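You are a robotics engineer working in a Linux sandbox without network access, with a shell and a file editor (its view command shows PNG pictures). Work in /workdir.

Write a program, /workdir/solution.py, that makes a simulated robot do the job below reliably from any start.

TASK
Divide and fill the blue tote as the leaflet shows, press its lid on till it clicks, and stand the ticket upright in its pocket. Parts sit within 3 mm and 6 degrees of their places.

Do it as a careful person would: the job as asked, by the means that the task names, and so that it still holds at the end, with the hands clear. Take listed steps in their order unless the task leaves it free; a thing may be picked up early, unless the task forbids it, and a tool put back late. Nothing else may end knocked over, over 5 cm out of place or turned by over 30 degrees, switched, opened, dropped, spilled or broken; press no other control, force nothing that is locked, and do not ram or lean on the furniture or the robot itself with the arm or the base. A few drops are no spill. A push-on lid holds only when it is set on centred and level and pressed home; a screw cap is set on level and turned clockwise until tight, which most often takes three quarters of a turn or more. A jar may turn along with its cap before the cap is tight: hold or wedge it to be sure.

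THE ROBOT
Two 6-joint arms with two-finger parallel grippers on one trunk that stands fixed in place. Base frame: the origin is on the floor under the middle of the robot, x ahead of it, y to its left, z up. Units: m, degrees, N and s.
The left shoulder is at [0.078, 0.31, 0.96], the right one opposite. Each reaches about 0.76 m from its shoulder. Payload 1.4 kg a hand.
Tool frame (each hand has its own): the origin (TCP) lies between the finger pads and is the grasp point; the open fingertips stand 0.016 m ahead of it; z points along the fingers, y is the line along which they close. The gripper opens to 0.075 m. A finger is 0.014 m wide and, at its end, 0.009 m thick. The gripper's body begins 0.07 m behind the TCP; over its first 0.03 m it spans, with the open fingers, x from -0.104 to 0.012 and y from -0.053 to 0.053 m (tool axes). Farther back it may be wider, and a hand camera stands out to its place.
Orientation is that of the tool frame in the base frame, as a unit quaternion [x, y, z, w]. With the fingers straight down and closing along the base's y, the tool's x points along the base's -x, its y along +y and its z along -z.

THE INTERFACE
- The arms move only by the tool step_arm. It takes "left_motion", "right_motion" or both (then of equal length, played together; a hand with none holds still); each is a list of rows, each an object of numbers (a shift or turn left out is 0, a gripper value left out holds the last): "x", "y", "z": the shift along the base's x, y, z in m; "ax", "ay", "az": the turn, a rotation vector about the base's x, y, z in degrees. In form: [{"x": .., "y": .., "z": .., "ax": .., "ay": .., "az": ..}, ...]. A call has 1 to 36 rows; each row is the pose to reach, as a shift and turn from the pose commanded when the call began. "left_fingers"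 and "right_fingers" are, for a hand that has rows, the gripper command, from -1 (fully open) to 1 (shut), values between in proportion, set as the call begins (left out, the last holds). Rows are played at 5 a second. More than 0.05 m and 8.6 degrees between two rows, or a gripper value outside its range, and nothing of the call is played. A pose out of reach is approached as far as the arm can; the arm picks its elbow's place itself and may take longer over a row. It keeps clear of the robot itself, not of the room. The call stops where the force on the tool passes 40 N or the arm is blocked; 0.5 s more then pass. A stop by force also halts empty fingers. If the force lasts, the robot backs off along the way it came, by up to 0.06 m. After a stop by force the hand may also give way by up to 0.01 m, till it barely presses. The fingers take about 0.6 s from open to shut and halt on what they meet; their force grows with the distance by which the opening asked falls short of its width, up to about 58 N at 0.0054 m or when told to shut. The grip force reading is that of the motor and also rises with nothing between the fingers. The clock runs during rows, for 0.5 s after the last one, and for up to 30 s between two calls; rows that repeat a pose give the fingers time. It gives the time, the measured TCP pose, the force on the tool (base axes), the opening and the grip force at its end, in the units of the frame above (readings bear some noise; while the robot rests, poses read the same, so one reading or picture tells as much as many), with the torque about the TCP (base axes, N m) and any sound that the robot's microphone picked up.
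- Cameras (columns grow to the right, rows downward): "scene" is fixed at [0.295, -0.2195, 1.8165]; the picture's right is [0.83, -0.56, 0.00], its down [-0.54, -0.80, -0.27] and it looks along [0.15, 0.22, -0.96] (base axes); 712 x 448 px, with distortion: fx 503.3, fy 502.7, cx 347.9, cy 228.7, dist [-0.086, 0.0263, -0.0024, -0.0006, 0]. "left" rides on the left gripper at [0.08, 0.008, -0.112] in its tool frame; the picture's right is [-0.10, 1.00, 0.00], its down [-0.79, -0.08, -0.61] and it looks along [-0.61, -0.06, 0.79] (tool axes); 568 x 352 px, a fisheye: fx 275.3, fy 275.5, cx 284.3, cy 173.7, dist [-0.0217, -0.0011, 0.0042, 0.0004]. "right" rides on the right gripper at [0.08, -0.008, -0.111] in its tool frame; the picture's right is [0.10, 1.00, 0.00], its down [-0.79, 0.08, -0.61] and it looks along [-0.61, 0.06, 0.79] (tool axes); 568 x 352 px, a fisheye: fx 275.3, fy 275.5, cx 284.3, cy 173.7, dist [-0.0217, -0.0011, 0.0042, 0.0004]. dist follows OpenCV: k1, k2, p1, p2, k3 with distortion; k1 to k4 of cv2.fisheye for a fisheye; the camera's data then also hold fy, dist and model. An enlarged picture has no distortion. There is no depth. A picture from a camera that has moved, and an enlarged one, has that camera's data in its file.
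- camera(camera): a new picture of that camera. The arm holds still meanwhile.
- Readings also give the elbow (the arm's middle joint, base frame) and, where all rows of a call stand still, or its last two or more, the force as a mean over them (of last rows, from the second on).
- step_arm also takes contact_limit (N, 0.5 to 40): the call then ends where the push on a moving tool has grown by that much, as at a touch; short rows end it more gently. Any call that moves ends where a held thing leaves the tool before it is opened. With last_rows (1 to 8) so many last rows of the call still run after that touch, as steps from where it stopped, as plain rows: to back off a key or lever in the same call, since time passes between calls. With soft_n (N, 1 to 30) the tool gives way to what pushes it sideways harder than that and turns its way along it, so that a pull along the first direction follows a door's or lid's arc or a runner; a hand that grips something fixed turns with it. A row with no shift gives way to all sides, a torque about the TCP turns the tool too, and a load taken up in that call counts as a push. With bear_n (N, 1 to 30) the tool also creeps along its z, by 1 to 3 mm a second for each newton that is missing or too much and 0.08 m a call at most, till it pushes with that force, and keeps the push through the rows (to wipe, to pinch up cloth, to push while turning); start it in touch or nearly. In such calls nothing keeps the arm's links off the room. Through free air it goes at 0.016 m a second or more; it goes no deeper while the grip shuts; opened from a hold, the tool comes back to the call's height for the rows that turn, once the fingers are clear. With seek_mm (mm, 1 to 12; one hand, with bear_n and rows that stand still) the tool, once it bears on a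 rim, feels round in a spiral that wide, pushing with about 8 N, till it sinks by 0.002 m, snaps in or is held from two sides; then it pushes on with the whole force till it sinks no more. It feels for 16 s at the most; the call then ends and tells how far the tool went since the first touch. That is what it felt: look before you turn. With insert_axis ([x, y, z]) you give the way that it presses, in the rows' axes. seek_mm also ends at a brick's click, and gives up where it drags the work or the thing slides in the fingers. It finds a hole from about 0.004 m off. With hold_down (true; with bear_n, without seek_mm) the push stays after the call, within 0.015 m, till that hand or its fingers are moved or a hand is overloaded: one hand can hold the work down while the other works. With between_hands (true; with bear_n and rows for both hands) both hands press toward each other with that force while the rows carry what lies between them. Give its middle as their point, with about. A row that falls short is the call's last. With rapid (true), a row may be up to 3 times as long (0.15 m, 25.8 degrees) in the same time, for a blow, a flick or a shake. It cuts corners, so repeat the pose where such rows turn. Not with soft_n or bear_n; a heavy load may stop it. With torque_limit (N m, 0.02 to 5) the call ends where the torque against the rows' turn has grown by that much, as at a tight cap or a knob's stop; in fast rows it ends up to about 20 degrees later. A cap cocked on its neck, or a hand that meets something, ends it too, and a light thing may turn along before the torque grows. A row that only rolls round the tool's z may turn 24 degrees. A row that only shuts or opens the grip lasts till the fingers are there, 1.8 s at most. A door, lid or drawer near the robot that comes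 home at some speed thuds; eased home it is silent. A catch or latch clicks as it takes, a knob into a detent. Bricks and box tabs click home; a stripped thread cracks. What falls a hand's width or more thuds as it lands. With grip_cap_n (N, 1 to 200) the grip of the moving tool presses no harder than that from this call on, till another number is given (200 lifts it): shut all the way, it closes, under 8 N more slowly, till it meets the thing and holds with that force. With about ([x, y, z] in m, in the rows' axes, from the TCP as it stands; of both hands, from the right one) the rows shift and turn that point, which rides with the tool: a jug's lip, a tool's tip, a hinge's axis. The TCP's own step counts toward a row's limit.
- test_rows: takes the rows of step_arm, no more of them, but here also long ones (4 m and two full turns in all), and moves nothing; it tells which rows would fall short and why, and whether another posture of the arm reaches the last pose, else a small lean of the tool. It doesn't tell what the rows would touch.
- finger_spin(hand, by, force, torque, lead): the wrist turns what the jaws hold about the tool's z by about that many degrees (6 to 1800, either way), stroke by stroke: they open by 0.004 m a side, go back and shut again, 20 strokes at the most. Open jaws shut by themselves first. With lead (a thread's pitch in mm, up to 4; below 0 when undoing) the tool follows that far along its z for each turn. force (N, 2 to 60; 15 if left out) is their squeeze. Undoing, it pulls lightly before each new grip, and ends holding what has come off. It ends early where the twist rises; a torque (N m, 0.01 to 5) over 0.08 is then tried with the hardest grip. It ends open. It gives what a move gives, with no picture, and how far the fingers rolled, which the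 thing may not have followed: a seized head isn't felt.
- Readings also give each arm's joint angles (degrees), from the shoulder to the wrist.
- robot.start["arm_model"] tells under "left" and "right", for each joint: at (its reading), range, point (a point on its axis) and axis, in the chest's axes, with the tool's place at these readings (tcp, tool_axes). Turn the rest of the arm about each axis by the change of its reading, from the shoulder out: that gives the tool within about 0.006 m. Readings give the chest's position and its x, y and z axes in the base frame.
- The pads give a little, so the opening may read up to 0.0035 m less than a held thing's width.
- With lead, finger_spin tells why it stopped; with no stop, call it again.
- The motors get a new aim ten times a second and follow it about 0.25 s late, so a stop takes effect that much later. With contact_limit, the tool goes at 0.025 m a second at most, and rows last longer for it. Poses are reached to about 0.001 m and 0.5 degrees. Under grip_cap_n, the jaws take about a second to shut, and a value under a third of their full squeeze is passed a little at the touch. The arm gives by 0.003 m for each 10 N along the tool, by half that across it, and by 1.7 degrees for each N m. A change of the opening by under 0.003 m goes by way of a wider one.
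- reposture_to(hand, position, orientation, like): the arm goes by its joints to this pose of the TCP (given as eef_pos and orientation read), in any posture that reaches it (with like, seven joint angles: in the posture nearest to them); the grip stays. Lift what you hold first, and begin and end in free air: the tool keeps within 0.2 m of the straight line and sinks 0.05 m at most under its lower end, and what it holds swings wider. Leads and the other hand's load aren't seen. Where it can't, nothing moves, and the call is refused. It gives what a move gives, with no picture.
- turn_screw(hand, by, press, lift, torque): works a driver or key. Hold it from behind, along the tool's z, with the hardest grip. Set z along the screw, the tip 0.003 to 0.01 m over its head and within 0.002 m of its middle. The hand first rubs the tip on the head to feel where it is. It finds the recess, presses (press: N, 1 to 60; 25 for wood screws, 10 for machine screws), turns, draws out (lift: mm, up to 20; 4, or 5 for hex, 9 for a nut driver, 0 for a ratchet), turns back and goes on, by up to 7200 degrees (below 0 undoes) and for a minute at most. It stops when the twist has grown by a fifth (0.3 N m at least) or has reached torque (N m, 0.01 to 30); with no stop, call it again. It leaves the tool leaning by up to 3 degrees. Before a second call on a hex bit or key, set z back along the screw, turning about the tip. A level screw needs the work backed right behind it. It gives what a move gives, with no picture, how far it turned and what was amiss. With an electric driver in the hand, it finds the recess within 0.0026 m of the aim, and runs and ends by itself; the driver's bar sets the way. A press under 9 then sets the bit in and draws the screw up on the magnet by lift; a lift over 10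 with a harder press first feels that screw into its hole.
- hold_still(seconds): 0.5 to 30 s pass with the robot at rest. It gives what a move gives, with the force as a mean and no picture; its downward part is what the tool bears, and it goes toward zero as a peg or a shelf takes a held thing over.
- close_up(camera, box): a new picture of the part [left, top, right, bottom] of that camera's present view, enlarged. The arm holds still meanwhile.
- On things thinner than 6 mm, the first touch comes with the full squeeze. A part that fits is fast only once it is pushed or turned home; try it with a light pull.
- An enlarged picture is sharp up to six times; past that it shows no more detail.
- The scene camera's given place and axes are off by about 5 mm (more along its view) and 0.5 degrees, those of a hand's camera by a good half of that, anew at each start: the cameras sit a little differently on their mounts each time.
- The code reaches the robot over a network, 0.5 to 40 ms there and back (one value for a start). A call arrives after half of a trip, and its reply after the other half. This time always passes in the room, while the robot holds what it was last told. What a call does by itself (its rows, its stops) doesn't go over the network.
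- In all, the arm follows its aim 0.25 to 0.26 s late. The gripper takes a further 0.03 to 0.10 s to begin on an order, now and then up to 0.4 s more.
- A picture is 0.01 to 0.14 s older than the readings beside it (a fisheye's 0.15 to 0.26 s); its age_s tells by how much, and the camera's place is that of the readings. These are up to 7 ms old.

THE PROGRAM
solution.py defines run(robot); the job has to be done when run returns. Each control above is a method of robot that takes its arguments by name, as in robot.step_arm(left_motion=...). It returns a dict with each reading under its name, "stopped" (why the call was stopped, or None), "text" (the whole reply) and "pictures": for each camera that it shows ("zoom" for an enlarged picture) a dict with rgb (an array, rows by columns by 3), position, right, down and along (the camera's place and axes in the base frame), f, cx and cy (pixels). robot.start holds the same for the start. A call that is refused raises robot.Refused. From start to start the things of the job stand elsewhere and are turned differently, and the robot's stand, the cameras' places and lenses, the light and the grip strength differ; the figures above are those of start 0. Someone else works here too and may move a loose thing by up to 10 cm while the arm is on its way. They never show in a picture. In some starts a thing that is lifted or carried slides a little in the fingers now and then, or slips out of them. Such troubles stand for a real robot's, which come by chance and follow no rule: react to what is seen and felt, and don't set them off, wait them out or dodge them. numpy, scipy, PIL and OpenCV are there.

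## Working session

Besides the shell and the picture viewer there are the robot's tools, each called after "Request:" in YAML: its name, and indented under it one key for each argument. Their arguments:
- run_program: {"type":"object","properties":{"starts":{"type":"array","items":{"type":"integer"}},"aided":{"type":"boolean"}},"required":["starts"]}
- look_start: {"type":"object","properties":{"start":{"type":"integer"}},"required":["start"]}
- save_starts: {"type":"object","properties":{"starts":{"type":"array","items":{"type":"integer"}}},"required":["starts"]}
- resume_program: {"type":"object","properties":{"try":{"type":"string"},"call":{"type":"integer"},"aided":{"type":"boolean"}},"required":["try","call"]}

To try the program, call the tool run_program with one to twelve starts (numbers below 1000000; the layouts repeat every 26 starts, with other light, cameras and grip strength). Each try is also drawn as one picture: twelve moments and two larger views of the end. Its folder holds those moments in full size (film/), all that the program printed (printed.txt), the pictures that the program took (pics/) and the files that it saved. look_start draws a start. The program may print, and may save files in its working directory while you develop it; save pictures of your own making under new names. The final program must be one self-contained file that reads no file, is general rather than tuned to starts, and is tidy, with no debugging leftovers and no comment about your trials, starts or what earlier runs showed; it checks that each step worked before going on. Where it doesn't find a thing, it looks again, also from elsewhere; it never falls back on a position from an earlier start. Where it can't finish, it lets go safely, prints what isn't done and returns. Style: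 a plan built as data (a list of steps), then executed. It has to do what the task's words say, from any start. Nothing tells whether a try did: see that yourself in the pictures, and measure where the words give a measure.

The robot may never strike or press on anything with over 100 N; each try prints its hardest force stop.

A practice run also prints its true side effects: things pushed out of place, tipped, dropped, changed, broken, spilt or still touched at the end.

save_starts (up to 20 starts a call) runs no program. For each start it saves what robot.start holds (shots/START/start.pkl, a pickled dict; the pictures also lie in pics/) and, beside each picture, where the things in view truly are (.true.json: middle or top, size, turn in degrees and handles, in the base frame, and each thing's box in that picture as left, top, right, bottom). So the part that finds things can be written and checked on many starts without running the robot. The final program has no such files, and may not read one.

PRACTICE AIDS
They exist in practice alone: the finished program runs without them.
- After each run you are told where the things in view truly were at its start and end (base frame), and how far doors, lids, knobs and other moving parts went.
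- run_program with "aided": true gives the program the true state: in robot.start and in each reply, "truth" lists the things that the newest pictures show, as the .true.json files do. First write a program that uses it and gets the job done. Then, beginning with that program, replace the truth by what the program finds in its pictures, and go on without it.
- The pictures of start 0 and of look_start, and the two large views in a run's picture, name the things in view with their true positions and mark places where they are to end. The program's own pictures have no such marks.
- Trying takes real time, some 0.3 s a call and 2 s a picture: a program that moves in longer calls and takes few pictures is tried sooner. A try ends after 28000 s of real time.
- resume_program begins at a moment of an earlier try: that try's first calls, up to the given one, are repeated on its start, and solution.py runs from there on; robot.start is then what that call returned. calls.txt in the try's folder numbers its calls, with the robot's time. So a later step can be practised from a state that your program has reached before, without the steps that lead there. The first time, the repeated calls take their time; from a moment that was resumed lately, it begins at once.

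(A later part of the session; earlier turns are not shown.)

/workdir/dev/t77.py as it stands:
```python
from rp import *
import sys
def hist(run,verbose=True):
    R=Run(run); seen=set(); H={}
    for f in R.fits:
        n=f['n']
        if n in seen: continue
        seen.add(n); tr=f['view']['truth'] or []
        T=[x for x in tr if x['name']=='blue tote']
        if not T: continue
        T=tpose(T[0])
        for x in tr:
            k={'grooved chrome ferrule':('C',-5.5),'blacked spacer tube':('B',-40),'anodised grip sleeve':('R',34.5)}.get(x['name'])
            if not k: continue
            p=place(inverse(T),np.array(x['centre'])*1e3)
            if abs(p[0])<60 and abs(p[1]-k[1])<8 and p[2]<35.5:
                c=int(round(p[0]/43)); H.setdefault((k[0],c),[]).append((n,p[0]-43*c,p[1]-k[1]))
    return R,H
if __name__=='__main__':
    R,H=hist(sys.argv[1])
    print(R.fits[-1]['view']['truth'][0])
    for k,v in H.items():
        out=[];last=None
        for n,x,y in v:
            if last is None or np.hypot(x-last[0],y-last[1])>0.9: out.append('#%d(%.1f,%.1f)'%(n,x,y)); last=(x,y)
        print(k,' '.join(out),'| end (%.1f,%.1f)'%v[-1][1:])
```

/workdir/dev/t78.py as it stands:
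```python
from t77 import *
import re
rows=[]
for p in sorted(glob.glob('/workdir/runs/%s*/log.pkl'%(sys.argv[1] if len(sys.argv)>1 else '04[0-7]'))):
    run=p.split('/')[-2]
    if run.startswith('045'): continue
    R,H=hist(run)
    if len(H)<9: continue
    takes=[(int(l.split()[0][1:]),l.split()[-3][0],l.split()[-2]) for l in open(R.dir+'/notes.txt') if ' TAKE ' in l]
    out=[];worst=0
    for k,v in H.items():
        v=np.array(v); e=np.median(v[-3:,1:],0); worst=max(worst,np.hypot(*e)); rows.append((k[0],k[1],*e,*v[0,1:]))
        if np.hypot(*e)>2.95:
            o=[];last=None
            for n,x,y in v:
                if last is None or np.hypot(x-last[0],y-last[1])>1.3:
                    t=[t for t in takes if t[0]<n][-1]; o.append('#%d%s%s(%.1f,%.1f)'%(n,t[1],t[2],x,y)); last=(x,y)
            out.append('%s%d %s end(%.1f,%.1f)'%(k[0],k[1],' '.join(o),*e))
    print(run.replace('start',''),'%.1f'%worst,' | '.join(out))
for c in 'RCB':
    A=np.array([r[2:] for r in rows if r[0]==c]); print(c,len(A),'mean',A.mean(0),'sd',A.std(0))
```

Request:
run_program:
  starts: [242,243,244]
  aided: true

```text
start 242: the program ran to its end; ended at 1200 s after 598 calls; force stops 0; side effects: none; picture: runs/052_start242/film.png
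truly, at the start (base frame, m): blue tote middle [0.331, 0.177, 0.765], turned -68.0 degrees; long divider middle [0.289, 0.339, 0.765], turned -77.0 degrees; short divider middle [0.363, 0.357, 0.765], turned -77.0 degrees; long divider middle [0.326, 0.348, 0.765], turned -77.0 degrees; short divider middle [0.4, 0.365, 0.765], turned -77.0 degrees; blacked spacer tube middle [0.556, -0.15, 0.77], turned -77.0 degrees; blacked spacer tube middle [0.518, -0.096, 0.77], turned 80.0 degrees; blacked spacer tube middle [0.344, -0.055, 0.77], turned 18.0 degrees; grooved chrome ferrule middle [0.332, -0.349, 0.77], turned -134.0 degrees; grooved chrome ferrule middle [0.38, -0.171, 0.77], turned 90.0 degrees; grooved chrome ferrule middle [0.475, -0.144, 0.77], turned -3.0 degrees; anodised grip sleeve middle [0.258, -0.069, 0.77], turned 67.0 degrees; anodised grip sleeve middle [0.531, 0.02, 0.77], turned 102.0 degrees; anodised grip sleeve middle [0.357, -0.226, 0.77], turned 82.0 degrees; batch ticket middle [0.252, 0.33, 0.768], turned -77.0 degrees; tote lid middle [0.505, 0.152, 0.767], turned -98.0 degrees
truly, at the end (base frame, m): blue tote middle [0.335, 0.178, 0.765], turned -23.0 degrees; long divider middle [0.327, 0.161, 0.766], turned -23.0 degrees; short divider middle [0.316, 0.191, 0.766], turned 67.0 degrees; long divider middle [0.342, 0.195, 0.766], turned -23.0 degrees; short divider middle [0.356, 0.175, 0.766], turned 67.0 degrees; blacked spacer tube middle [0.321, 0.148, 0.777], turned -28.0 degrees; blacked spacer tube middle [0.281, 0.163, 0.777], turned 115.0 degrees; blacked spacer tube middle [0.359, 0.129, 0.777], turned 27.0 degrees; grooved chrome ferrule middle [0.371, 0.162, 0.777], turned 143.0 degrees; grooved chrome ferrule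 middle [0.295, 0.197, 0.777], turned 143.0 degrees; grooved chrome ferrule middle [0.334, 0.177, 0.777], turned 49.0 degrees; anodised grip sleeve middle [0.311, 0.231, 0.777], turned 127.0 degrees; anodised grip sleeve middle [0.349, 0.216, 0.777], turned 172.0 degrees; anodised grip sleeve middle [0.391, 0.198, 0.777], turned 135.0 degrees; batch ticket middle [0.312, 0.125, 0.769], turned 157.0 degrees; tote lid middle [0.337, 0.183, 0.809], turned -22.0 degrees
#232 SHIFT red sleeve left 22 180 58 [0.1 0.4]
#254 SHIFT red sleeve left 22 180 58 [ 1.4 -0.8]
  #329 stopped in row 17 (right hand): the held thing left the tool; the commanded pose is now the measured one ['heard: thud']
Trouble while trying to stand a chrome ferrule in its cell: the right arm stopped: stopped in row 17 (right hand): the held thing left the tool; the commanded pose is now the measured one
#330 DROP chrome ferrule [449.1 -35.1 882.5] [ 184.4 -173.8  129.2]
#332 FOUND chrome ferrule [ 445.3 -209.4  755. ] [  -3.7 -174.3   15. ] 90 [(0.67, 158)]
#360 SHIFT chrome ferrule left 22 135 52 [-1.6 -1.4]
#383 SHIFT chrome ferrule right 40 -135 52 [-1.1  0.5]
A chrome ferrule stays 3.0 mm off its place.
#492 SHIFT black tube right 22 -90 35.0 [-0.3  0.3]
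#515 SHIFT black tube right 22 -90 35.0 [-0.  0.]
The tote is filled and shut, and the ticket stands in its pocket.
calls 598 time 1200.5

start 243: the program ran to its end; ended at 1181 s after 576 calls; force stops 0; side effects: none; picture: runs/052_start243/film.png
truly, at the start (base frame, m): blue tote middle [0.433, 0.18, 0.765], turned 61.0 degrees; long divider middle [0.475, 0.372, 0.765], turned -90.0 degrees; short divider middle [0.551, 0.372, 0.765], turned -90.0 degrees; long divider middle [0.513, 0.372, 0.765], turned -90.0 degrees; short divider middle [0.589, 0.372, 0.765], turned -90.0 degrees; blacked spacer tube middle [0.363, 0.356, 0.77], turned 29.0 degrees; blacked spacer tube middle [0.521, -0.198, 0.77], turned 83.0 degrees; blacked spacer tube middle [0.514, -0.094, 0.77], turned 110.0 degrees; grooved chrome ferrule middle [0.428, -0.101, 0.77], turned 135.0 degrees; grooved chrome ferrule middle [0.543, -0.27, 0.77], turned -170.0 degrees; grooved chrome ferrule middle [0.588, 0.246, 0.77], turned -119.0 degrees; anodised grip sleeve middle [0.353, -0.193, 0.77], turned -32.0 degrees; anodised grip sleeve middle [0.571, -0.132, 0.77], turned -144.0 degrees; anodised grip sleeve middle [0.384, -0.02, 0.77], turned -70.0 degrees; batch ticket middle [0.437, 0.372, 0.768], turned -90.0 degrees; tote lid middle [0.601, 0.103, 0.767], turned -93.0 degrees
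truly, at the end (base frame, m): blue tote middle [0.421, 0.177, 0.765], turned -18.0 degrees; long divider middle [0.427, 0.194, 0.766], turned 162.0 degrees; short divider middle [0.402, 0.189, 0.766], turned 72.0 degrees; long divider middle [0.416, 0.159, 0.766], turned 162.0 degrees; short divider middle [0.443, 0.175, 0.766], turned 72.0 degrees; blacked spacer tube middle [0.369, 0.16, 0.777], turned -63.0 degrees; blacked spacer tube middle [0.409, 0.145, 0.777], turned 126.0 degrees; blacked spacer tube middle [0.451, 0.131, 0.777], turned 120.0 degrees; grooved chrome ferrule middle [0.462, 0.162, 0.777], turned -138.0 degrees; grooved chrome ferrule middle [0.381, 0.19, 0.777], turned -98.0 degrees; anodised grip sleeve middle [0.393, 0.227, 0.777], turned 11.0 degrees; anodised grip sleeve middle [0.474, 0.201, 0.777], turned -102.0 degrees; anodised grip sleeve middle [0.435, 0.215, 0.777], turned 44.0 degrees; batch ticket middle [0.404, 0.122, 0.769], turned 162.0 degrees; tote lid middle [0.423, 0.182, 0.808], turned -18.0 degrees; divider stand middle [0.485, 0.373, 0.749], turned -103.0 degrees
#149 FOUND red sleeve [499.8 -42.  740. ] [ 97.4 -27.9   0. ] 0 [(0.79, 104), (0.6, 110), (0.72, 144)]
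Trouble while trying to stand a red sleeve in its cell: the red sleeve wasn't where it had been
#225 SHIFT red sleeve left 22 180 58 [-1.6 -0.9]
#244 SHIFT red sleeve left 22 180 58 [ 0.2 -1.4]
#337 SHIFT chrome ferrule left 22 135 52 [0.1 0.4]
#361 SHIFT chrome ferrule left 22 135 52 [ 1.3 -0.8]
#461 SHIFT black tube right 34 -90 35.0 [0.6 0.8]
#482 SHIFT black tube right 28 -90 35.0 [-0.5 -0.3]
The tote is filled and shut, and the ticket stands in its pocket.
calls 576 time 1180.7

start 244: the program ran to its end; ended at 600 s after 278 calls; force stops 0; side effects: none; picture: runs/052_start244/film.png
truly, at the start (base frame, m): blue tote middle [0.477, 0.09, 0.765], turned -90.0 degrees; long divider middle [0.528, 0.346, 0.765], turned -106.0 degrees; short divider middle [0.601, 0.326, 0.765], turned -106.0 degrees; long divider middle [0.565, 0.336, 0.765], turned -106.0 degrees; short divider middle [0.638, 0.316, 0.765], turned -106.0 degrees; blacked spacer tube middle [0.584, -0.143, 0.77], turned -69.0 degrees; blacked spacer tube middle [0.377, 0.013, 0.77], turned -47.0 degrees; blacked spacer tube middle [0.492, -0.185, 0.77], turned 158.0 degrees; grooved chrome ferrule middle [0.511, -0.112, 0.77], turned 67.0 degrees; grooved chrome ferrule middle [0.396, -0.047, 0.77], turned -8.0 degrees; grooved chrome ferrule middle [0.628, -0.023, 0.77], turned -80.0 degrees; anodised grip sleeve middle [0.76, -0.183, 0.77], turned 106.0 degrees; anodised grip sleeve middle [0.635, -0.264, 0.77], turned -23.0 degrees; anodised grip sleeve middle [0.479, -0.273, 0.77], turned -80.0 degrees; batch ticket middle [0.492, 0.357, 0.768], turned -106.0 degrees; tote lid middle [0.642, 0.137, 0.767], turned 79.0 degrees
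truly, at the end (base frame, m): blue tote middle [0.431, 0.081, 0.765], turned -38.0 degrees; long divider middle [0.442, 0.096, 0.766], turned 142.0 degrees; short divider middle [0.417, 0.098, 0.766], turned 52.0 degrees; long divider middle [0.419, 0.066, 0.766], turned 143.0 degrees; short divider middle [0.579, 0.302, 0.765], turned -126.0 degrees; blacked spacer tube middle [0.584, -0.143, 0.77], turned -69.0 degrees; blacked spacer tube middle [0.377, 0.013, 0.77], turned -47.0 degrees; blacked spacer tube middle [0.492, -0.185, 0.77], turned 158.0 degrees; grooved chrome ferrule middle [0.511, -0.112, 0.77], turned 67.0 degrees; grooved chrome ferrule middle [0.396, -0.047, 0.77], turned -8.0 degrees; grooved chrome ferrule middle [0.628, -0.023, 0.77], turned -80.0 degrees; anodised grip sleeve middle [0.76, -0.183, 0.77], turned 106.0 degrees; anodised grip sleeve middle [0.635, -0.264, 0.77], turned -23.0 degrees; anodised grip sleeve middle [0.479, -0.273, 0.77], turned -80.0 degrees; batch ticket middle [0.458, 0.391, 0.768], turned -126.0 degrees; tote lid middle [0.642, 0.137, 0.767], turned 79.0 degrees
Trouble while trying to slot in a short divider: the hand doesn't come to rest over the tote
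Trouble while trying to slot in a short divider: the hand doesn't come to rest over the tote
Trouble while trying to slot in a short divider: the hand doesn't come to rest over the tote
Trouble while trying to slot in a short divider: the hand doesn't come to rest over the tote
Trouble while trying to slot in a short divider: the hand doesn't come to rest over the tote
Trouble while trying to slot in a short divider: the hand doesn't come to rest over the tote
Trouble while trying to slot in a short divider: the hand doesn't come to rest over the tote
Not done: slot in a short divider; stand a red sleeve in its cell; see that a red sleeve has kept its place; stand a chrome ferrule in its cell; see that a chrome ferrule has kept its place; stand a black tube in its cell; see that a black tube has kept its place; press the lid on till it clicks; stand the ticket in its pocket; see that the ticket stands upright
calls 278 time 600.2
```

```bash
cd /workdir; grep -v "miss" runs/052_start244/notes.txt | cut -c1-200 | head -150; cd dev; python3 t78.py 052
```

```text
#30 VOTES tote [ 7.1  9.7 10.8 -3.1  4.1 -3.2  8.5]
#33 VOTES tote [21.3  7.1  9.7  9.3  6.7 10.8 -1.4  8.7  4.  -3.3]
#33 VOTES lid [ 0.1 -0.  -0.  -0.  -0. ]
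#33 YAW -92.88029694562078 -33.511164215874075
#35 hover tote [ 7.9  2.4  3.2  0.5  0.9 -0. ]
#37 hover tote [-5.7 -0.3 -1.7  0.4 -0.8 -0.1]
#39 hover tote [ 1.1 -0.2  1.6  0.2  0.2  0.2]
#40 down [-0.9 -1.6 -4.   0.3 -0.3  0.3] 1.0
#41 width 2.1
#48 TAKE long divider left 10 3.0
#50 hover rack [ 0.6  4.4 -2.3  1.1  0.4 -0.1]
#52 hover rack [ 0.1  1.1  0.4 -0.2  0.5 -0. ]
#53 down [-1.7 -2.2 -1.5  0.3  0.3 -0.1] 1.6
#54 width 1.6
#54 DRAW 7 [inf inf inf inf inf inf 6.9 inf]
#59 DRAW [ 1.1  6.2 -0.  -1.4  0.3  0.4]
#63 hover tote [ 0.1  1.3 -1.4  0.3  0.3  0.1]
#65 hover tote [ 0.7  1.6 -1.5  0.3 -0.7  0.1]
#67 hover tote [ 0.1 -0.3 -0.5  0.1 -0.5 -0. ]
#68 lower -12 [-4.5 -0.8  2.1  0.2  0.9 -0. ] [-0.1, 1.3, 8.0]
#71 hover tote [-0.7  0.4 -1.4  0.5  0.3  0. ]
#73 hover tote [-1.1 -0.3 -2.3 -0.1  0.3 -0.1]
#75 hover tote [ 0.6  0.8  0.6  0.  -0.  -0.1]
#77 hover tote [ 1.   0.8  2.1  0.2 -0.2 -0. ]
#79 hover tote [ 1.   0.8  2.3  0.1 -0.4 -0.2]
#81 hover tote [ 1.4 -0.8 -0.1 -0.  -0.3 -0.1]
#83 hover tote [ 0.   0.4  0.3  0.  -0.   0.1]
#84 lower -12 [ -1.7  -0.3 -12.2  -0.    0.4   0. ] [-0.8, 0.7, 0.4]
#85 lower -3 [-0.8 -0.1 -0.2 -0.   0.4  0. ] [-0.1, 1.9, 3.4]
#89 PLACED long divider True [-0.1 15.   5.1] [-0.1  2.   1.1  4.2  0.8  0.6]
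#89 TAKE long divider left 10 2.8
#91 hover rack [-2.4  2.9 -7.  -2.1  0.1  0.2]
#93 hover rack [-0.4 -0.8  1.4  0.7  0.3 -0.1]
#94 down [ 1.3 -1.  -0.   0.3 -0.1  0.1] -1.3
#95 width 1.8
#99 hover tote [-0.6 -2.6 -1.9  0.7  0.6  0.4]
#101 hover tote [ 0.6  1.3  0.3  0.2 -0.4  0. ]
#103 hover tote [ 0.4  0.8  0.6  0.1 -0.2 -0.1]
#104 lower -12 [  0.8   0.2 -10.7   0.1  -0.2  -0.1] [-0.5, 0.0, 1.3]
#105 lower -3 [ 0.7 -0.2 -3.2  0.2 -0.  -0.1] [-1.6, 0.3, 1.6]
#109 PLACED long divider True [ -0.  -23.9   3.6] [-0.   0.1 -0.4 -0.   0.7  0.2]
#109 TAKE short divider left 10 5.0
#111 hover rack [-6.8 -3.1 -5.7  0.9 -1.  -0.2]
#113 hover rack [ 4.9  3.4  7.6  0.3  0.9 -0.1]
#115 hover rack [ 0.7  0.4  0.8 -0.5  0.2  0.1]
#116 down [-1.7 -1.6 -2.4 -0.3  0.   0. ] 1.7
#117 width 1.7
#121 hover tote [-7.4 -1.9 -1.4 -1.7 -0.2  0. ]
#123 hover tote [ 1.5 -0.6 -0.1 -0.4 -0.   0.1]
#125 hover tote [ 0.6 -1.3  0.4 -0.5 -0.2 -0.3]
#127 hover tote [ 0.3 -0.2 -0.2  0.3 -0.1 -0.2]
#128 lower -12 [  0.5   0.7 -11.8   0.3  -0.    0.2] [0.1, 0.5, 1.7]
#129 lower -3 [ 1.4  0.  10.5  0.3 -0.2  0.3] [1.5, 0.3, 7.8]
#130 lower -9 [ 0.9  0.7 10.1  0.4 -0.3  0.2] [0.1, 0.5, 10.9]
#135 PLACED short divider True [-20.9  -0.1   2.5] [-0.1 -0.6 -1.5  0.9  0.2 -0.2]
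#135 TAKE short divider left 30 6.5
#137 hover rack [-7.1 -2.6 -2.3  1.7  0.  -1.3]
#139 hover rack [-1.7 -1.3 -1.   0.   0.1 -0.5]
#140 down [-0.3 -1.3  1.6 -0.   0.2 -0.2] 0.2
#141 width 1.5
#145 hover tote [-1.9 -3.5  4.2 -1.5  0.5  0.9]
#147 hover tote [ 1.1  0.9 -0.9 -0.4 -0.2  0. ]
#149 hover tote [ 0.2 -2.4  3.6 -0.3  0.3  0.3]
#151 hover tote [-0.1  2.8 -1.9  0.1  0.9  0.5]
#153 hover tote [ 0.9  0.2  0.7  0.3 -0.5 -0. ]
#154 lower -12 [ 3.5 -8.2  3.4 -1.9 -0.9 -0. ] [4.7, -0.7, 6.8]
#157 hover tote [ 1.9 -4.3  0.2 -0.2 -0.8  1.1]
#159 hover tote [-2.8  0.1 -0.4 -0.2  2.   0.4]
#161 hover tote [ 4.9 -4.4  4.8 -0.1 -2.   0.1]
#163 hover tote [-1.1  0.7  2.1 -0.   0.4 -0. ]
#165 hover tote [-2.6  1.9 -0.9 -0.1  1.3  0.1]
#167 hover tote [ 1.1  1.2  2.5  0.3 -1.2  0.2]
#169 hover tote [-7.1  2.5 -5.6  0.2  3.9  0.1]
#171 hover tote [ 7.5 -4.4  5.6 -0.1 -4.5  0.1]
#171 trouble the hand doesn't come to rest over the tote
#175 hover tote [ 1.2 -2.9 -1.5 -0.  -0.2  0. ]
#177 hover tote [-2.5  4.3  0.6  0.2  1.7  0.3]
#179 hover tote [ 4.  -1.4  3.9 -0.3 -1.7  0.1]
#181 hover tote [-7.6  4.4 -6.3  0.1  4.7  0.7]
#183 hover tote [ 9.4 -1.9  5.2  0.3 -4.9  0.1]
#185 hover tote [-4.2 -1.2 -2.5 -0.5  2.8  0.2]
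#187 hover tote [ 7.4 -3.   5.5  0.2 -2.4  0.8]
#189 hover tote [-10.1   6.   -7.8   0.    6.2   0.4]
#189 trouble the hand doesn't come to rest over the tote
#193 hover tote [11.6 -9.2  1.5  0.3 -6.6 -0.5]
#195 hover tote [-2.2  0.1  0.  -0.1  1.5  0.2]
#197 hover tote [-0.5  0.2  0.4  0.  -0.1  0.2]
#197 trouble the hand doesn't come to rest over the tote
#201 hover tote [ 3.9 -3.5  0.2 -0.3 -1.2  0.1]
#203 hover tote [-5.8  5.1 -2.2  0.1  3.4  0.3]
#205 hover tote [ 7.7 -4.6  5.   0.3 -3.7  0.1]
#207 hover tote [-9.7  5.1 -8.3 -0.6  5.3  0.3]
#209 hover tote [11.7 -5.8  5.8  0.3 -5.9  0.2]
#211 hover tote [-1.3 -2.8  5.9 -0.3  0.2 -0.1]
#213 hover tote [ 0.3  2.9 -7.3  0.6  0.3 -0.1]
#215 hover tote [-7.   3.2 -2.7 -0.1  4.2  0.4]
#215 trouble the hand doesn't come to rest over the tote
#219 hover tote [ 3.9  4.6 -2.5  0.3 -0.  -0.1]
#221 hover tote [  5.  -10.9   6.2  -0.1  -4.4  -0.1]
#223 hover tote [-7.5  6.4 -3.4 -0.3  4.1  0.2]
#225 hover tote [ 8.  -7.8  6.  -0.4 -4.5 -0. ]
#227 hover tote [-7.9  6.7 -3.4 -0.2  4.5  0.1]
#229 hover tote [ 9.8 -4.2  5.4  0.4 -4.4  0.3]
#231 hover tote [-10.1   6.   -4.5   0.    5.9   0.4]
#233 hover tote [10.8 -5.5  7.5  0.5 -6.  -0.2]
#233 trouble the hand doesn't come to rest over the tote
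#237 hover tote [-0.2 -3.4 -2.6 -0.3  0.2  0.2]
#239 hover tote [-9.3  7.4 -2.8 -0.   5.   0.1]
#241 hover tote [12.2 -6.7  6.5  0.2 -5.4 -0. ]
#243 hover tote [-1.2 -3.9  5.7 -0.5 -0.   0.1]
#245 hover tote [ 0.   2.7 -6.9  0.4  0.1 -0.1]
#247 hover tote [-15.6  13.4  -9.6   0.6   8.3   0.6]
#249 hover tote [12.6 -8.1  3.1  0.6 -6.6 -0.4]
#251 hover tote [ 6.2 -9.2  6.2 -0.9 -2.5  0.4]
#251 trouble the hand doesn't come to rest over the tote
#255 hover tote [ 1.1 -3.6  0.2 -0.7 -0.1  0.1]
#257 hover tote [-13.8  12.9  -5.8   0.4   6.6  -0.1]
#259 hover tote [13.6 -8.4  4.7  0.5 -7.  -0.1]
#261 hover tote [ 0.6 -4.   2.8 -0.9 -0.2  0.2]
#263 hover tote [ 1.1 -0.8  1.2 -0.  -0.2 -0. ]
#265 hover tote [-1.5  6.5 -5.8  0.1  0.2 -1.4]
#267 hover tote [-2.3 -1.7  5.4 -0.1  1.2  0.4]
#269 hover tote [ 3.4 -0.6  6.6 -0.3 -1.2  0.4]
#269 trouble the hand doesn't come to rest over the tote
052_242 3.6 C1 #359r52(-0.8,0.8) #408r52(-2.7,-0.0) end(-3.6,-0.4)
052_243 2.8 
R 6 mean [ 0.24  0.04  0.61 -0.48] sd [1.11 0.64 0.61 0.87]
C 6 mean [-0.69 -0.4  -0.08  0.37] sd [1.49 1.32 1.12 1.12]
B 6 mean [-1.13  0.65 -0.18  0.48] sd [0.48 1.15 0.43 0.61]
```

View /workdir/runs/052_start244/film.png

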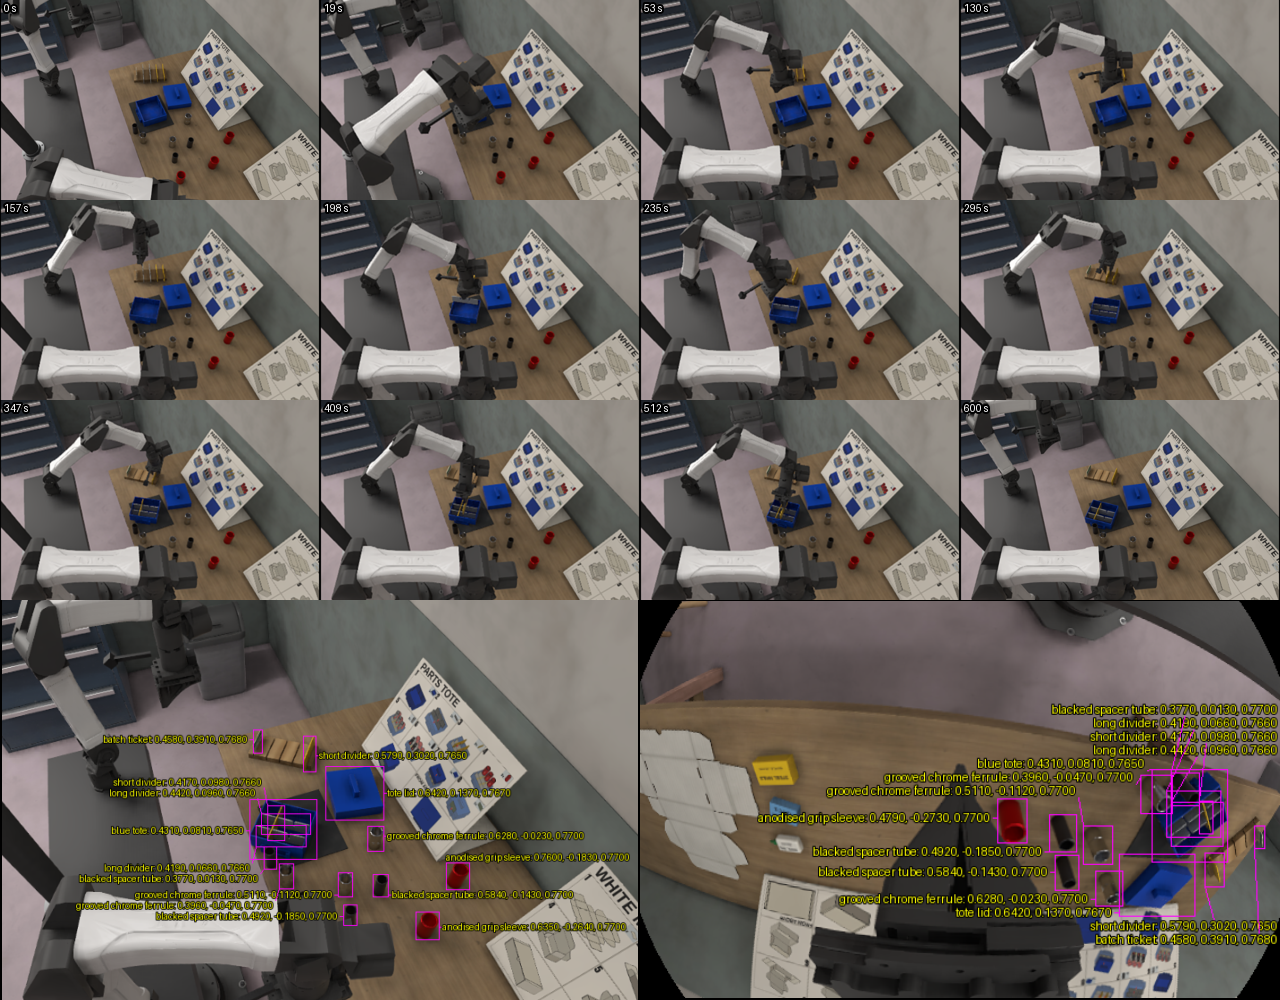

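```bash
cd /workdir; awk '{n=substr($1,2)+0; if (n>=142 && n<=215) print}' runs/052_start244/notes.txt | cut -c1-200; cat dev/rp.py | head -60; cat dev/src/b_geom.py
```

```text
#144 miss [-0.2 -1.5  3.9 -3.  -0.4 -0. ] [ 0.2  5.4 -5.4 -2.3 -0.   0.2]
#145 hover tote [-1.9 -3.5  4.2 -1.5  0.5  0.9]
#146 miss [-0.1 -0.9  1.8 -1.3  0.1 -0. ] [ 0.2  5.8 -6.2 -2.3 -0.   0.2]
#147 hover tote [ 1.1  0.9 -0.9 -0.4 -0.2  0. ]
#148 miss [-0.  -0.2  0.  -0.  -0.3  0.2] [ 0.2  5.8 -6.3 -2.3 -0.   0.2]
#149 hover tote [ 0.2 -2.4  3.6 -0.3  0.3  0.3]
#150 miss [-0.2 -0.1  0.3 -0.  -0.1 -0.1] [ 0.1  5.1 -4.5 -2.3 -0.   0.1]
#151 hover tote [-0.1  2.8 -1.9  0.1  0.9  0.5]
#152 miss [-0.  -0.1  0.4 -0.1 -0.2 -0.1] [ 0.1  5.8 -6.3 -2.3 -0.   0.2]
#153 hover tote [ 0.9  0.2  0.7  0.3 -0.5 -0. ]
#154 lower -12 [ 3.5 -8.2  3.4 -1.9 -0.9 -0. ] [4.7, -0.7, 6.8]
#156 miss [-0.1  0.2  0.2 -0.2 -0.1 -0.3] [ 0.2  5.4 -5.4 -2.3 -0.   0.2]
#157 hover tote [ 1.9 -4.3  0.2 -0.2 -0.8  1.1]
#158 miss [-0.   0.6 -1.6  0.7 -0.1  0.1] [ 0.1  5.1 -4.4 -2.3 -0.   0.2]
#159 hover tote [-2.8  0.1 -0.4 -0.2  2.   0.4]
#160 miss [-0.   0.3 -1.1  0.6  0.1  0. ] [ 0.1  5.7 -6.1 -2.3 -0.   0.2]
#161 hover tote [ 4.9 -4.4  4.8 -0.1 -2.   0.1]
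#162 miss [-0.  -0.2 -0.   0.3  0.1 -0. ] [ 0.1  5.1 -4.4 -2.3 -0.   0.2]
#163 hover tote [-1.1  0.7  2.1 -0.   0.4 -0. ]
#164 miss [ 0.1 -0.3  0.4 -0.1  0.  -0.1] [ 0.1  5.1 -4.4 -2.3 -0.   0.1]
#165 hover tote [-2.6  1.9 -0.9 -0.1  1.3  0.1]
#166 miss [ 0.  -0.6  1.2 -0.3 -0.3  0.1] [ 0.1  5.7 -6.  -2.3 -0.   0.2]
#167 hover tote [ 1.1  1.2  2.5  0.3 -1.2  0.2]
#168 miss [ 0.1  0.7 -1.2  0.4  0.1  0.1] [ 0.1  5.1 -4.4 -2.3 -0.   0.2]
#169 hover tote [-7.1  2.5 -5.6  0.2  3.9  0.1]
#170 miss [ 0.2 -0.4  0.3 -0.2  0.1  0.2] [ 0.1  5.7 -6.  -2.3 -0.   0.1]
#171 hover tote [ 7.5 -4.4  5.6 -0.1 -4.5  0.1]
#171 trouble the hand doesn't come to rest over the tote
#174 miss [-0.1  0.7 -0.7  0.5  0.1  0.1] [ 0.2  6.  -6.8 -2.3 -0.   0.2]
#175 hover tote [ 1.2 -2.9 -1.5 -0.  -0.2  0. ]
#176 miss [-0.1 -0.4  0.6 -0.2  0.1 -0. ] [ 0.2  5.6 -5.8 -2.3 -0.   0.2]
#177 hover tote [-2.5  4.3  0.6  0.2  1.7  0.3]
#178 miss [ 0.1 -0.1 -0.7  0.4  0.  -0. ] [ 0.1  5.1 -4.3 -2.3 -0.   0.1]
#179 hover tote [ 4.  -1.4  3.9 -0.3 -1.7  0.1]
#180 miss [ 0.1  0.1  0.2 -0.3  0.   0. ] [ 0.2  5.7 -6.  -2.3 -0.   0.2]
#181 hover tote [-7.6  4.4 -6.3  0.1  4.7  0.7]
#182 miss [-0.1 -0.7  1.  -0.2 -0.1 -0.1] [ 0.1  5.7 -6.  -2.3 -0.   0.1]
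#183 hover tote [ 9.4 -1.9  5.2  0.3 -4.9  0.1]
#184 miss [ 0.   0.7 -1.1  0.1 -0.   0. ] [ 0.2  5.7 -6.  -2.3 -0.   0.2]
#185 hover tote [-4.2 -1.2 -2.5 -0.5  2.8  0.2]
#186 miss [-0.1 -0.3  0.5  0.  -0.3  0.1] [ 0.1  5.7 -6.  -2.3 -0.   0.1]
#187 hover tote [ 7.4 -3.   5.5  0.2 -2.4  0.8]
#188 miss [-0.1  0.2  0.1 -0.1 -0.  -0.2] [ 0.2  5.6 -5.8 -2.3 -0.   0.2]
#189 hover tote [-10.1   6.   -7.8   0.    6.2   0.4]
#189 trouble the hand doesn't come to rest over the tote
#192 miss [ 0.   0.2  0.2 -0.1  0.  -0.1] [ 0.1  5.4 -5.4 -2.3 -0.   0.1]
#193 hover tote [11.6 -9.2  1.5  0.3 -6.6 -0.5]
#194 miss [-0.   0.4 -0.6  0.5  0.   0.1] [ 0.2  5.6 -5.7 -2.3 -0.   0.2]
#195 hover tote [-2.2  0.1  0.  -0.1  1.5  0.2]
#196 miss [ 0.1 -0.1  0.2 -0.  -0.2 -0. ] [ 0.2  5.6 -5.7 -2.3 -0.   0.2]
#197 hover tote [-0.5  0.2  0.4  0.  -0.1  0.2]
#197 trouble the hand doesn't come to rest over the tote
#200 miss [-0.1  0.3 -0.2 -0.2  0.  -0. ] [ 0.2  5.3 -5.1 -2.3 -0.   0.2]
#201 hover tote [ 3.9 -3.5  0.2 -0.3 -1.2  0.1]
#202 miss [ 0.1 -0.2  0.2 -0.3  0.4  0.2] [ 0.2  5.6 -5.7 -2.3 -0.   0.2]
#203 hover tote [-5.8  5.1 -2.2  0.1  3.4  0.3]
#204 miss [ 0.  -0.  -0.6  0.8 -0.1  0.1] [ 0.1  5.6 -5.8 -2.3 -0.   0.1]
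#205 hover tote [ 7.7 -4.6  5.   0.3 -3.7  0.1]
#206 miss [ 0.1  0.   0.6 -1.5  0.2  0.2] [ 0.2  5.5 -5.6 -2.3 -0.   0.2]
#207 hover tote [-9.7  5.1 -8.3 -0.6  5.3  0.3]
#208 miss [-0.  -0.7  1.3 -0.2 -0.   0.1] [ 0.1  5.6 -5.8 -2.3 -0.   0.1]
#209 hover tote [11.7 -5.8  5.8  0.3 -5.9  0.2]
#210 miss [ 0.2 -0.2 -0.6  0.7 -0.1 -0.1] [ 0.2  5.5 -5.6 -2.3 -0.   0.2]
#211 hover tote [-1.3 -2.8  5.9 -0.3  0.2 -0.1]
#212 miss [-0.1  0.8 -0.2 -0.1 -0.  -0.1] [ 0.2  5.5 -5.5 -2.3 -0.   0.2]
#213 hover tote [ 0.3  2.9 -7.3  0.6  0.3 -0.1]
#214 miss [-0.1  0.6 -1.   0.5 -0.1 -0.1] [ 0.2  5.5 -5.6 -2.3 -0.   0.2]
#215 hover tote [-7.   3.2 -2.7 -0.1  4.2  0.4]
#215 trouble the hand doesn't come to rest over the tote
from dv import *
SH={s.name:s for s in (TOTE,CLOSED,LID,RACK,LONG,SHORT,TICKET,GLINT,End(LONG))+TUBES}; SH["ends"]=SH["end"]
NM={'tote':'blue tote','lid':'tote lid','long divider':'long divider','short divider':'short divider','ticket':'batch ticket','red sleeve':'anodised grip sleeve','chrome ferrule':'grooved chrome ferrule','black tube':'blacked spacer tube'}
class H:
    def __init__(s,w,p): s.width,s.pose=w,p
class Run:
    def __init__(s,name):
        s.dir=(glob.glob('/workdir/runs/%s'%name) or sorted(glob.glob('/workdir/runs/%s*'%name)))[-1]; s.fits,c=pickle.load(open(s.dir+'/log.pkl','rb')); s.calls=dict(c)
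        zs=[int(l.split()[0]) for l in open(s.dir+'/calls.txt') if l.split()[-1]=='close_up']; s.files=dict(zip(zs,sorted(glob.glob(s.dir+'/pics/*zoom.png'),key=lambda p:int(p.split('/')[-1].split('_')[0]))))
        for f in s.fits: f['n']=f['view']['n']; f['G']=[(SH[n],p) for n,p in f['group']]; f['O']=[(SH[n],p) for n,p in f['others']]; f['name']=f['group'][0][0] if len(f['group'])==1 else 'rack'
    WB=True
    def gain(s,side): return white_balance(cv2.imread(s.dir+'/pics/000_%s.png'%side)[...,::-1]) if s.WB else np.ones(3,np.float32)
    def view(s,f):
        r=f['view']; a=RecArm(r['side'],f['mount']); a.offset=f['offset']; a.q=r['q']; a.gain=s.gain(r['side'])
        raw=cv2.imread(s.files[r['n']])[...,::-1]
        off,a.offset,a.mount=a.offset,r['offset'],r['mount']
        v=View(dict(rgb=raw,f=r['f'],cx=r['c'][0],cy=r['c'][1]),a,[H(*h) for h in r['hands']]); v.raw=raw; a.offset,a.mount=off,f['mount']; return v
    def at(s,n): return [f for f in s.fits if f['n']==n]
    def pic(s,n,k=1,last=9):
        F=s.at(n)[-last:]; v=s.view(F[0]); im=overlay(v,[],k)
        for j,f in enumerate(F):
            for u in v.contour(f['G'],f['pose'],f['O'])[0]: cv2.circle(im,tuple(np.round(((u+.5)*k-.5)*8).astype(int)),6,[(0,255,0),(0,255,255),(0,0,255)][j%3],-1,cv2.LINE_AA,3)
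        return im
    def table(s,a=0,b=9999):
        for f in s.fits:
            if a<=f['n']<=b and f['last']: print(f['n'],f['view']['side'][0],f['name'],'%.2f'%f['score'],f['points'],np.round(untwist(inverse(f['guess'])@f['pose']),1))
    def truth(s,n,name): return [(np.round(np.array(t['centre'])*1e3).astype(int).tolist(),t['yaw']) for t in s.at(n)[0]['view']['truth'] or [] if t['name']==NM[name]]
    def show(s,ns,cols=3,size=None,k=1): mont([s.pic(n,k) if s.at(n) else cv2.imread(s.files[n]) for n in ns],cols,size,labels=ns)
# ---------------------------------------------------------------- poses and kinematics

def shift(x=0.0, y=0.0, z=0.0):
    pose = np.eye(4)
    pose[:3, 3] = x, y, z
    return pose


def twist(vector):
    """The pose of a shift and a rotation vector."""
    pose = shift(*vector[:3])
    pose[:3, :3] = cv2.Rodrigues(np.radians(np.array(vector[3:], float)))[0]
    return pose


def untwist(pose):
    return np.r_[pose[:3, 3], Rotation.from_matrix(pose[:3, :3]).as_rotvec(degrees=True)]


def turn(axis, angle):
    i, j = {"x": (1, 2), "y": (2, 0), "z": (0, 1)}[axis]
    pose = np.eye(4)
    pose[i, i] = pose[j, j] = np.cos(np.radians(angle))
    pose[j, i] = np.sin(np.radians(angle))
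    pose[i, j] = -pose[j, i]
    return pose


def inverse(pose):
    result = np.eye(4)
    result[:3, :3] = pose[:3, :3].T
    result[:3, 3] = -pose[:3, :3].T @ pose[:3, 3]
    return result


def place(pose, points):
    return np.asarray(points, float) @ pose[:3, :3].T + pose[:3, 3]


def bearing(vector):
    return np.degrees(np.arctan2(vector[1], vector[0]))


def wrap(angle):
    return (angle + 180) % 360 - 180


def tilt_of(pose):
    return np.degrees(np.arccos(np.clip(pose[2, 2], -1, 1)))


def standing(x, y, z, yaw=0.0):
    return shift(x, y, z) @ turn("z", yaw)


def pointing(heading, tilt=0.0, lean=0.0):
    """Fingers down, the camera looking along `heading`; `tilt` raises the fingers that way."""
    return turn("z", heading) @ turn("y", -tilt) @ turn("x", lean) @ turn("y", 180)


UPPER_ARM, FOREARM, ELBOW_BEND, WRIST, HAND, HAND_OFFSET, SHOULDER = 264, 252.24, 13.76, 74, 166, 44.6, 20
JOINT_LOW = np.array([-148, -15, 34, -88, 2, -113])
JOINT_HIGH = np.array([72, 118, 150, 87, 178, 113])


def arm_base(sign):
    return np.array([60.0, 300.0 * sign, 960.0])


def forward(sign, q):
    """The tool's pose at six joint angles; sign is 1 for the left arm and -1 for the right."""
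    return (shift(*arm_base(sign)) @ turn("z", -sign * q[0]) @ shift(SHOULDER)
            @ turn("y", q[1]) @ shift(z=UPPER_ARM) @ turn("y", q[2] - ELBOW_BEND) @ shift(z=FOREARM)
            @ turn("y", q[3] + ELBOW_BEND) @ shift(z=WRIST) @ turn("x", sign * (90 - q[4]))
            @ turn("z", -sign * q[5]) @ shift(HAND_OFFSET, 0, HAND))


def backward(sign, pose):
    """The joint angles for a pose; the elbow is straight where the pose is too far away."""
    wrist = place(pose, [-HAND_OFFSET, 0, -HAND]) - arm_base(sign)
    swing = bearing(wrist)
    hand = turn("z", -swing) @ pose
    pitch = np.degrees(np.arctan2(hand[0, 2], hand[2, 2])) % 360
    yaw = -np.degrees(np.arcsin(np.clip(hand[1, 2], -1, 1)))
    roll = bearing((turn("x", -yaw) @ turn("y", -pitch) @ hand)[:, 0])
    out = np.hypot(*wrist[:2]) - SHOULDER - WRIST * np.sin(np.radians(pitch))
    up = wrist[2] - WRIST * np.cos(np.radians(pitch))
    bend = np.arccos(np.clip((out**2 + up**2 - UPPER_ARM**2 - FOREARM**2) / (2 * UPPER_ARM * FOREARM), -1, 1))
    lift = np.degrees(np.arctan2(out, up) - np.arctan2(FOREARM * np.sin(bend), UPPER_ARM + FOREARM * np.cos(bend)))
    elbow = np.degrees(bend) + ELBOW_BEND
    return np.array([-sign * swing, lift, elbow, pitch - lift - elbow, 90 - sign * yaw, -sign * roll])
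```

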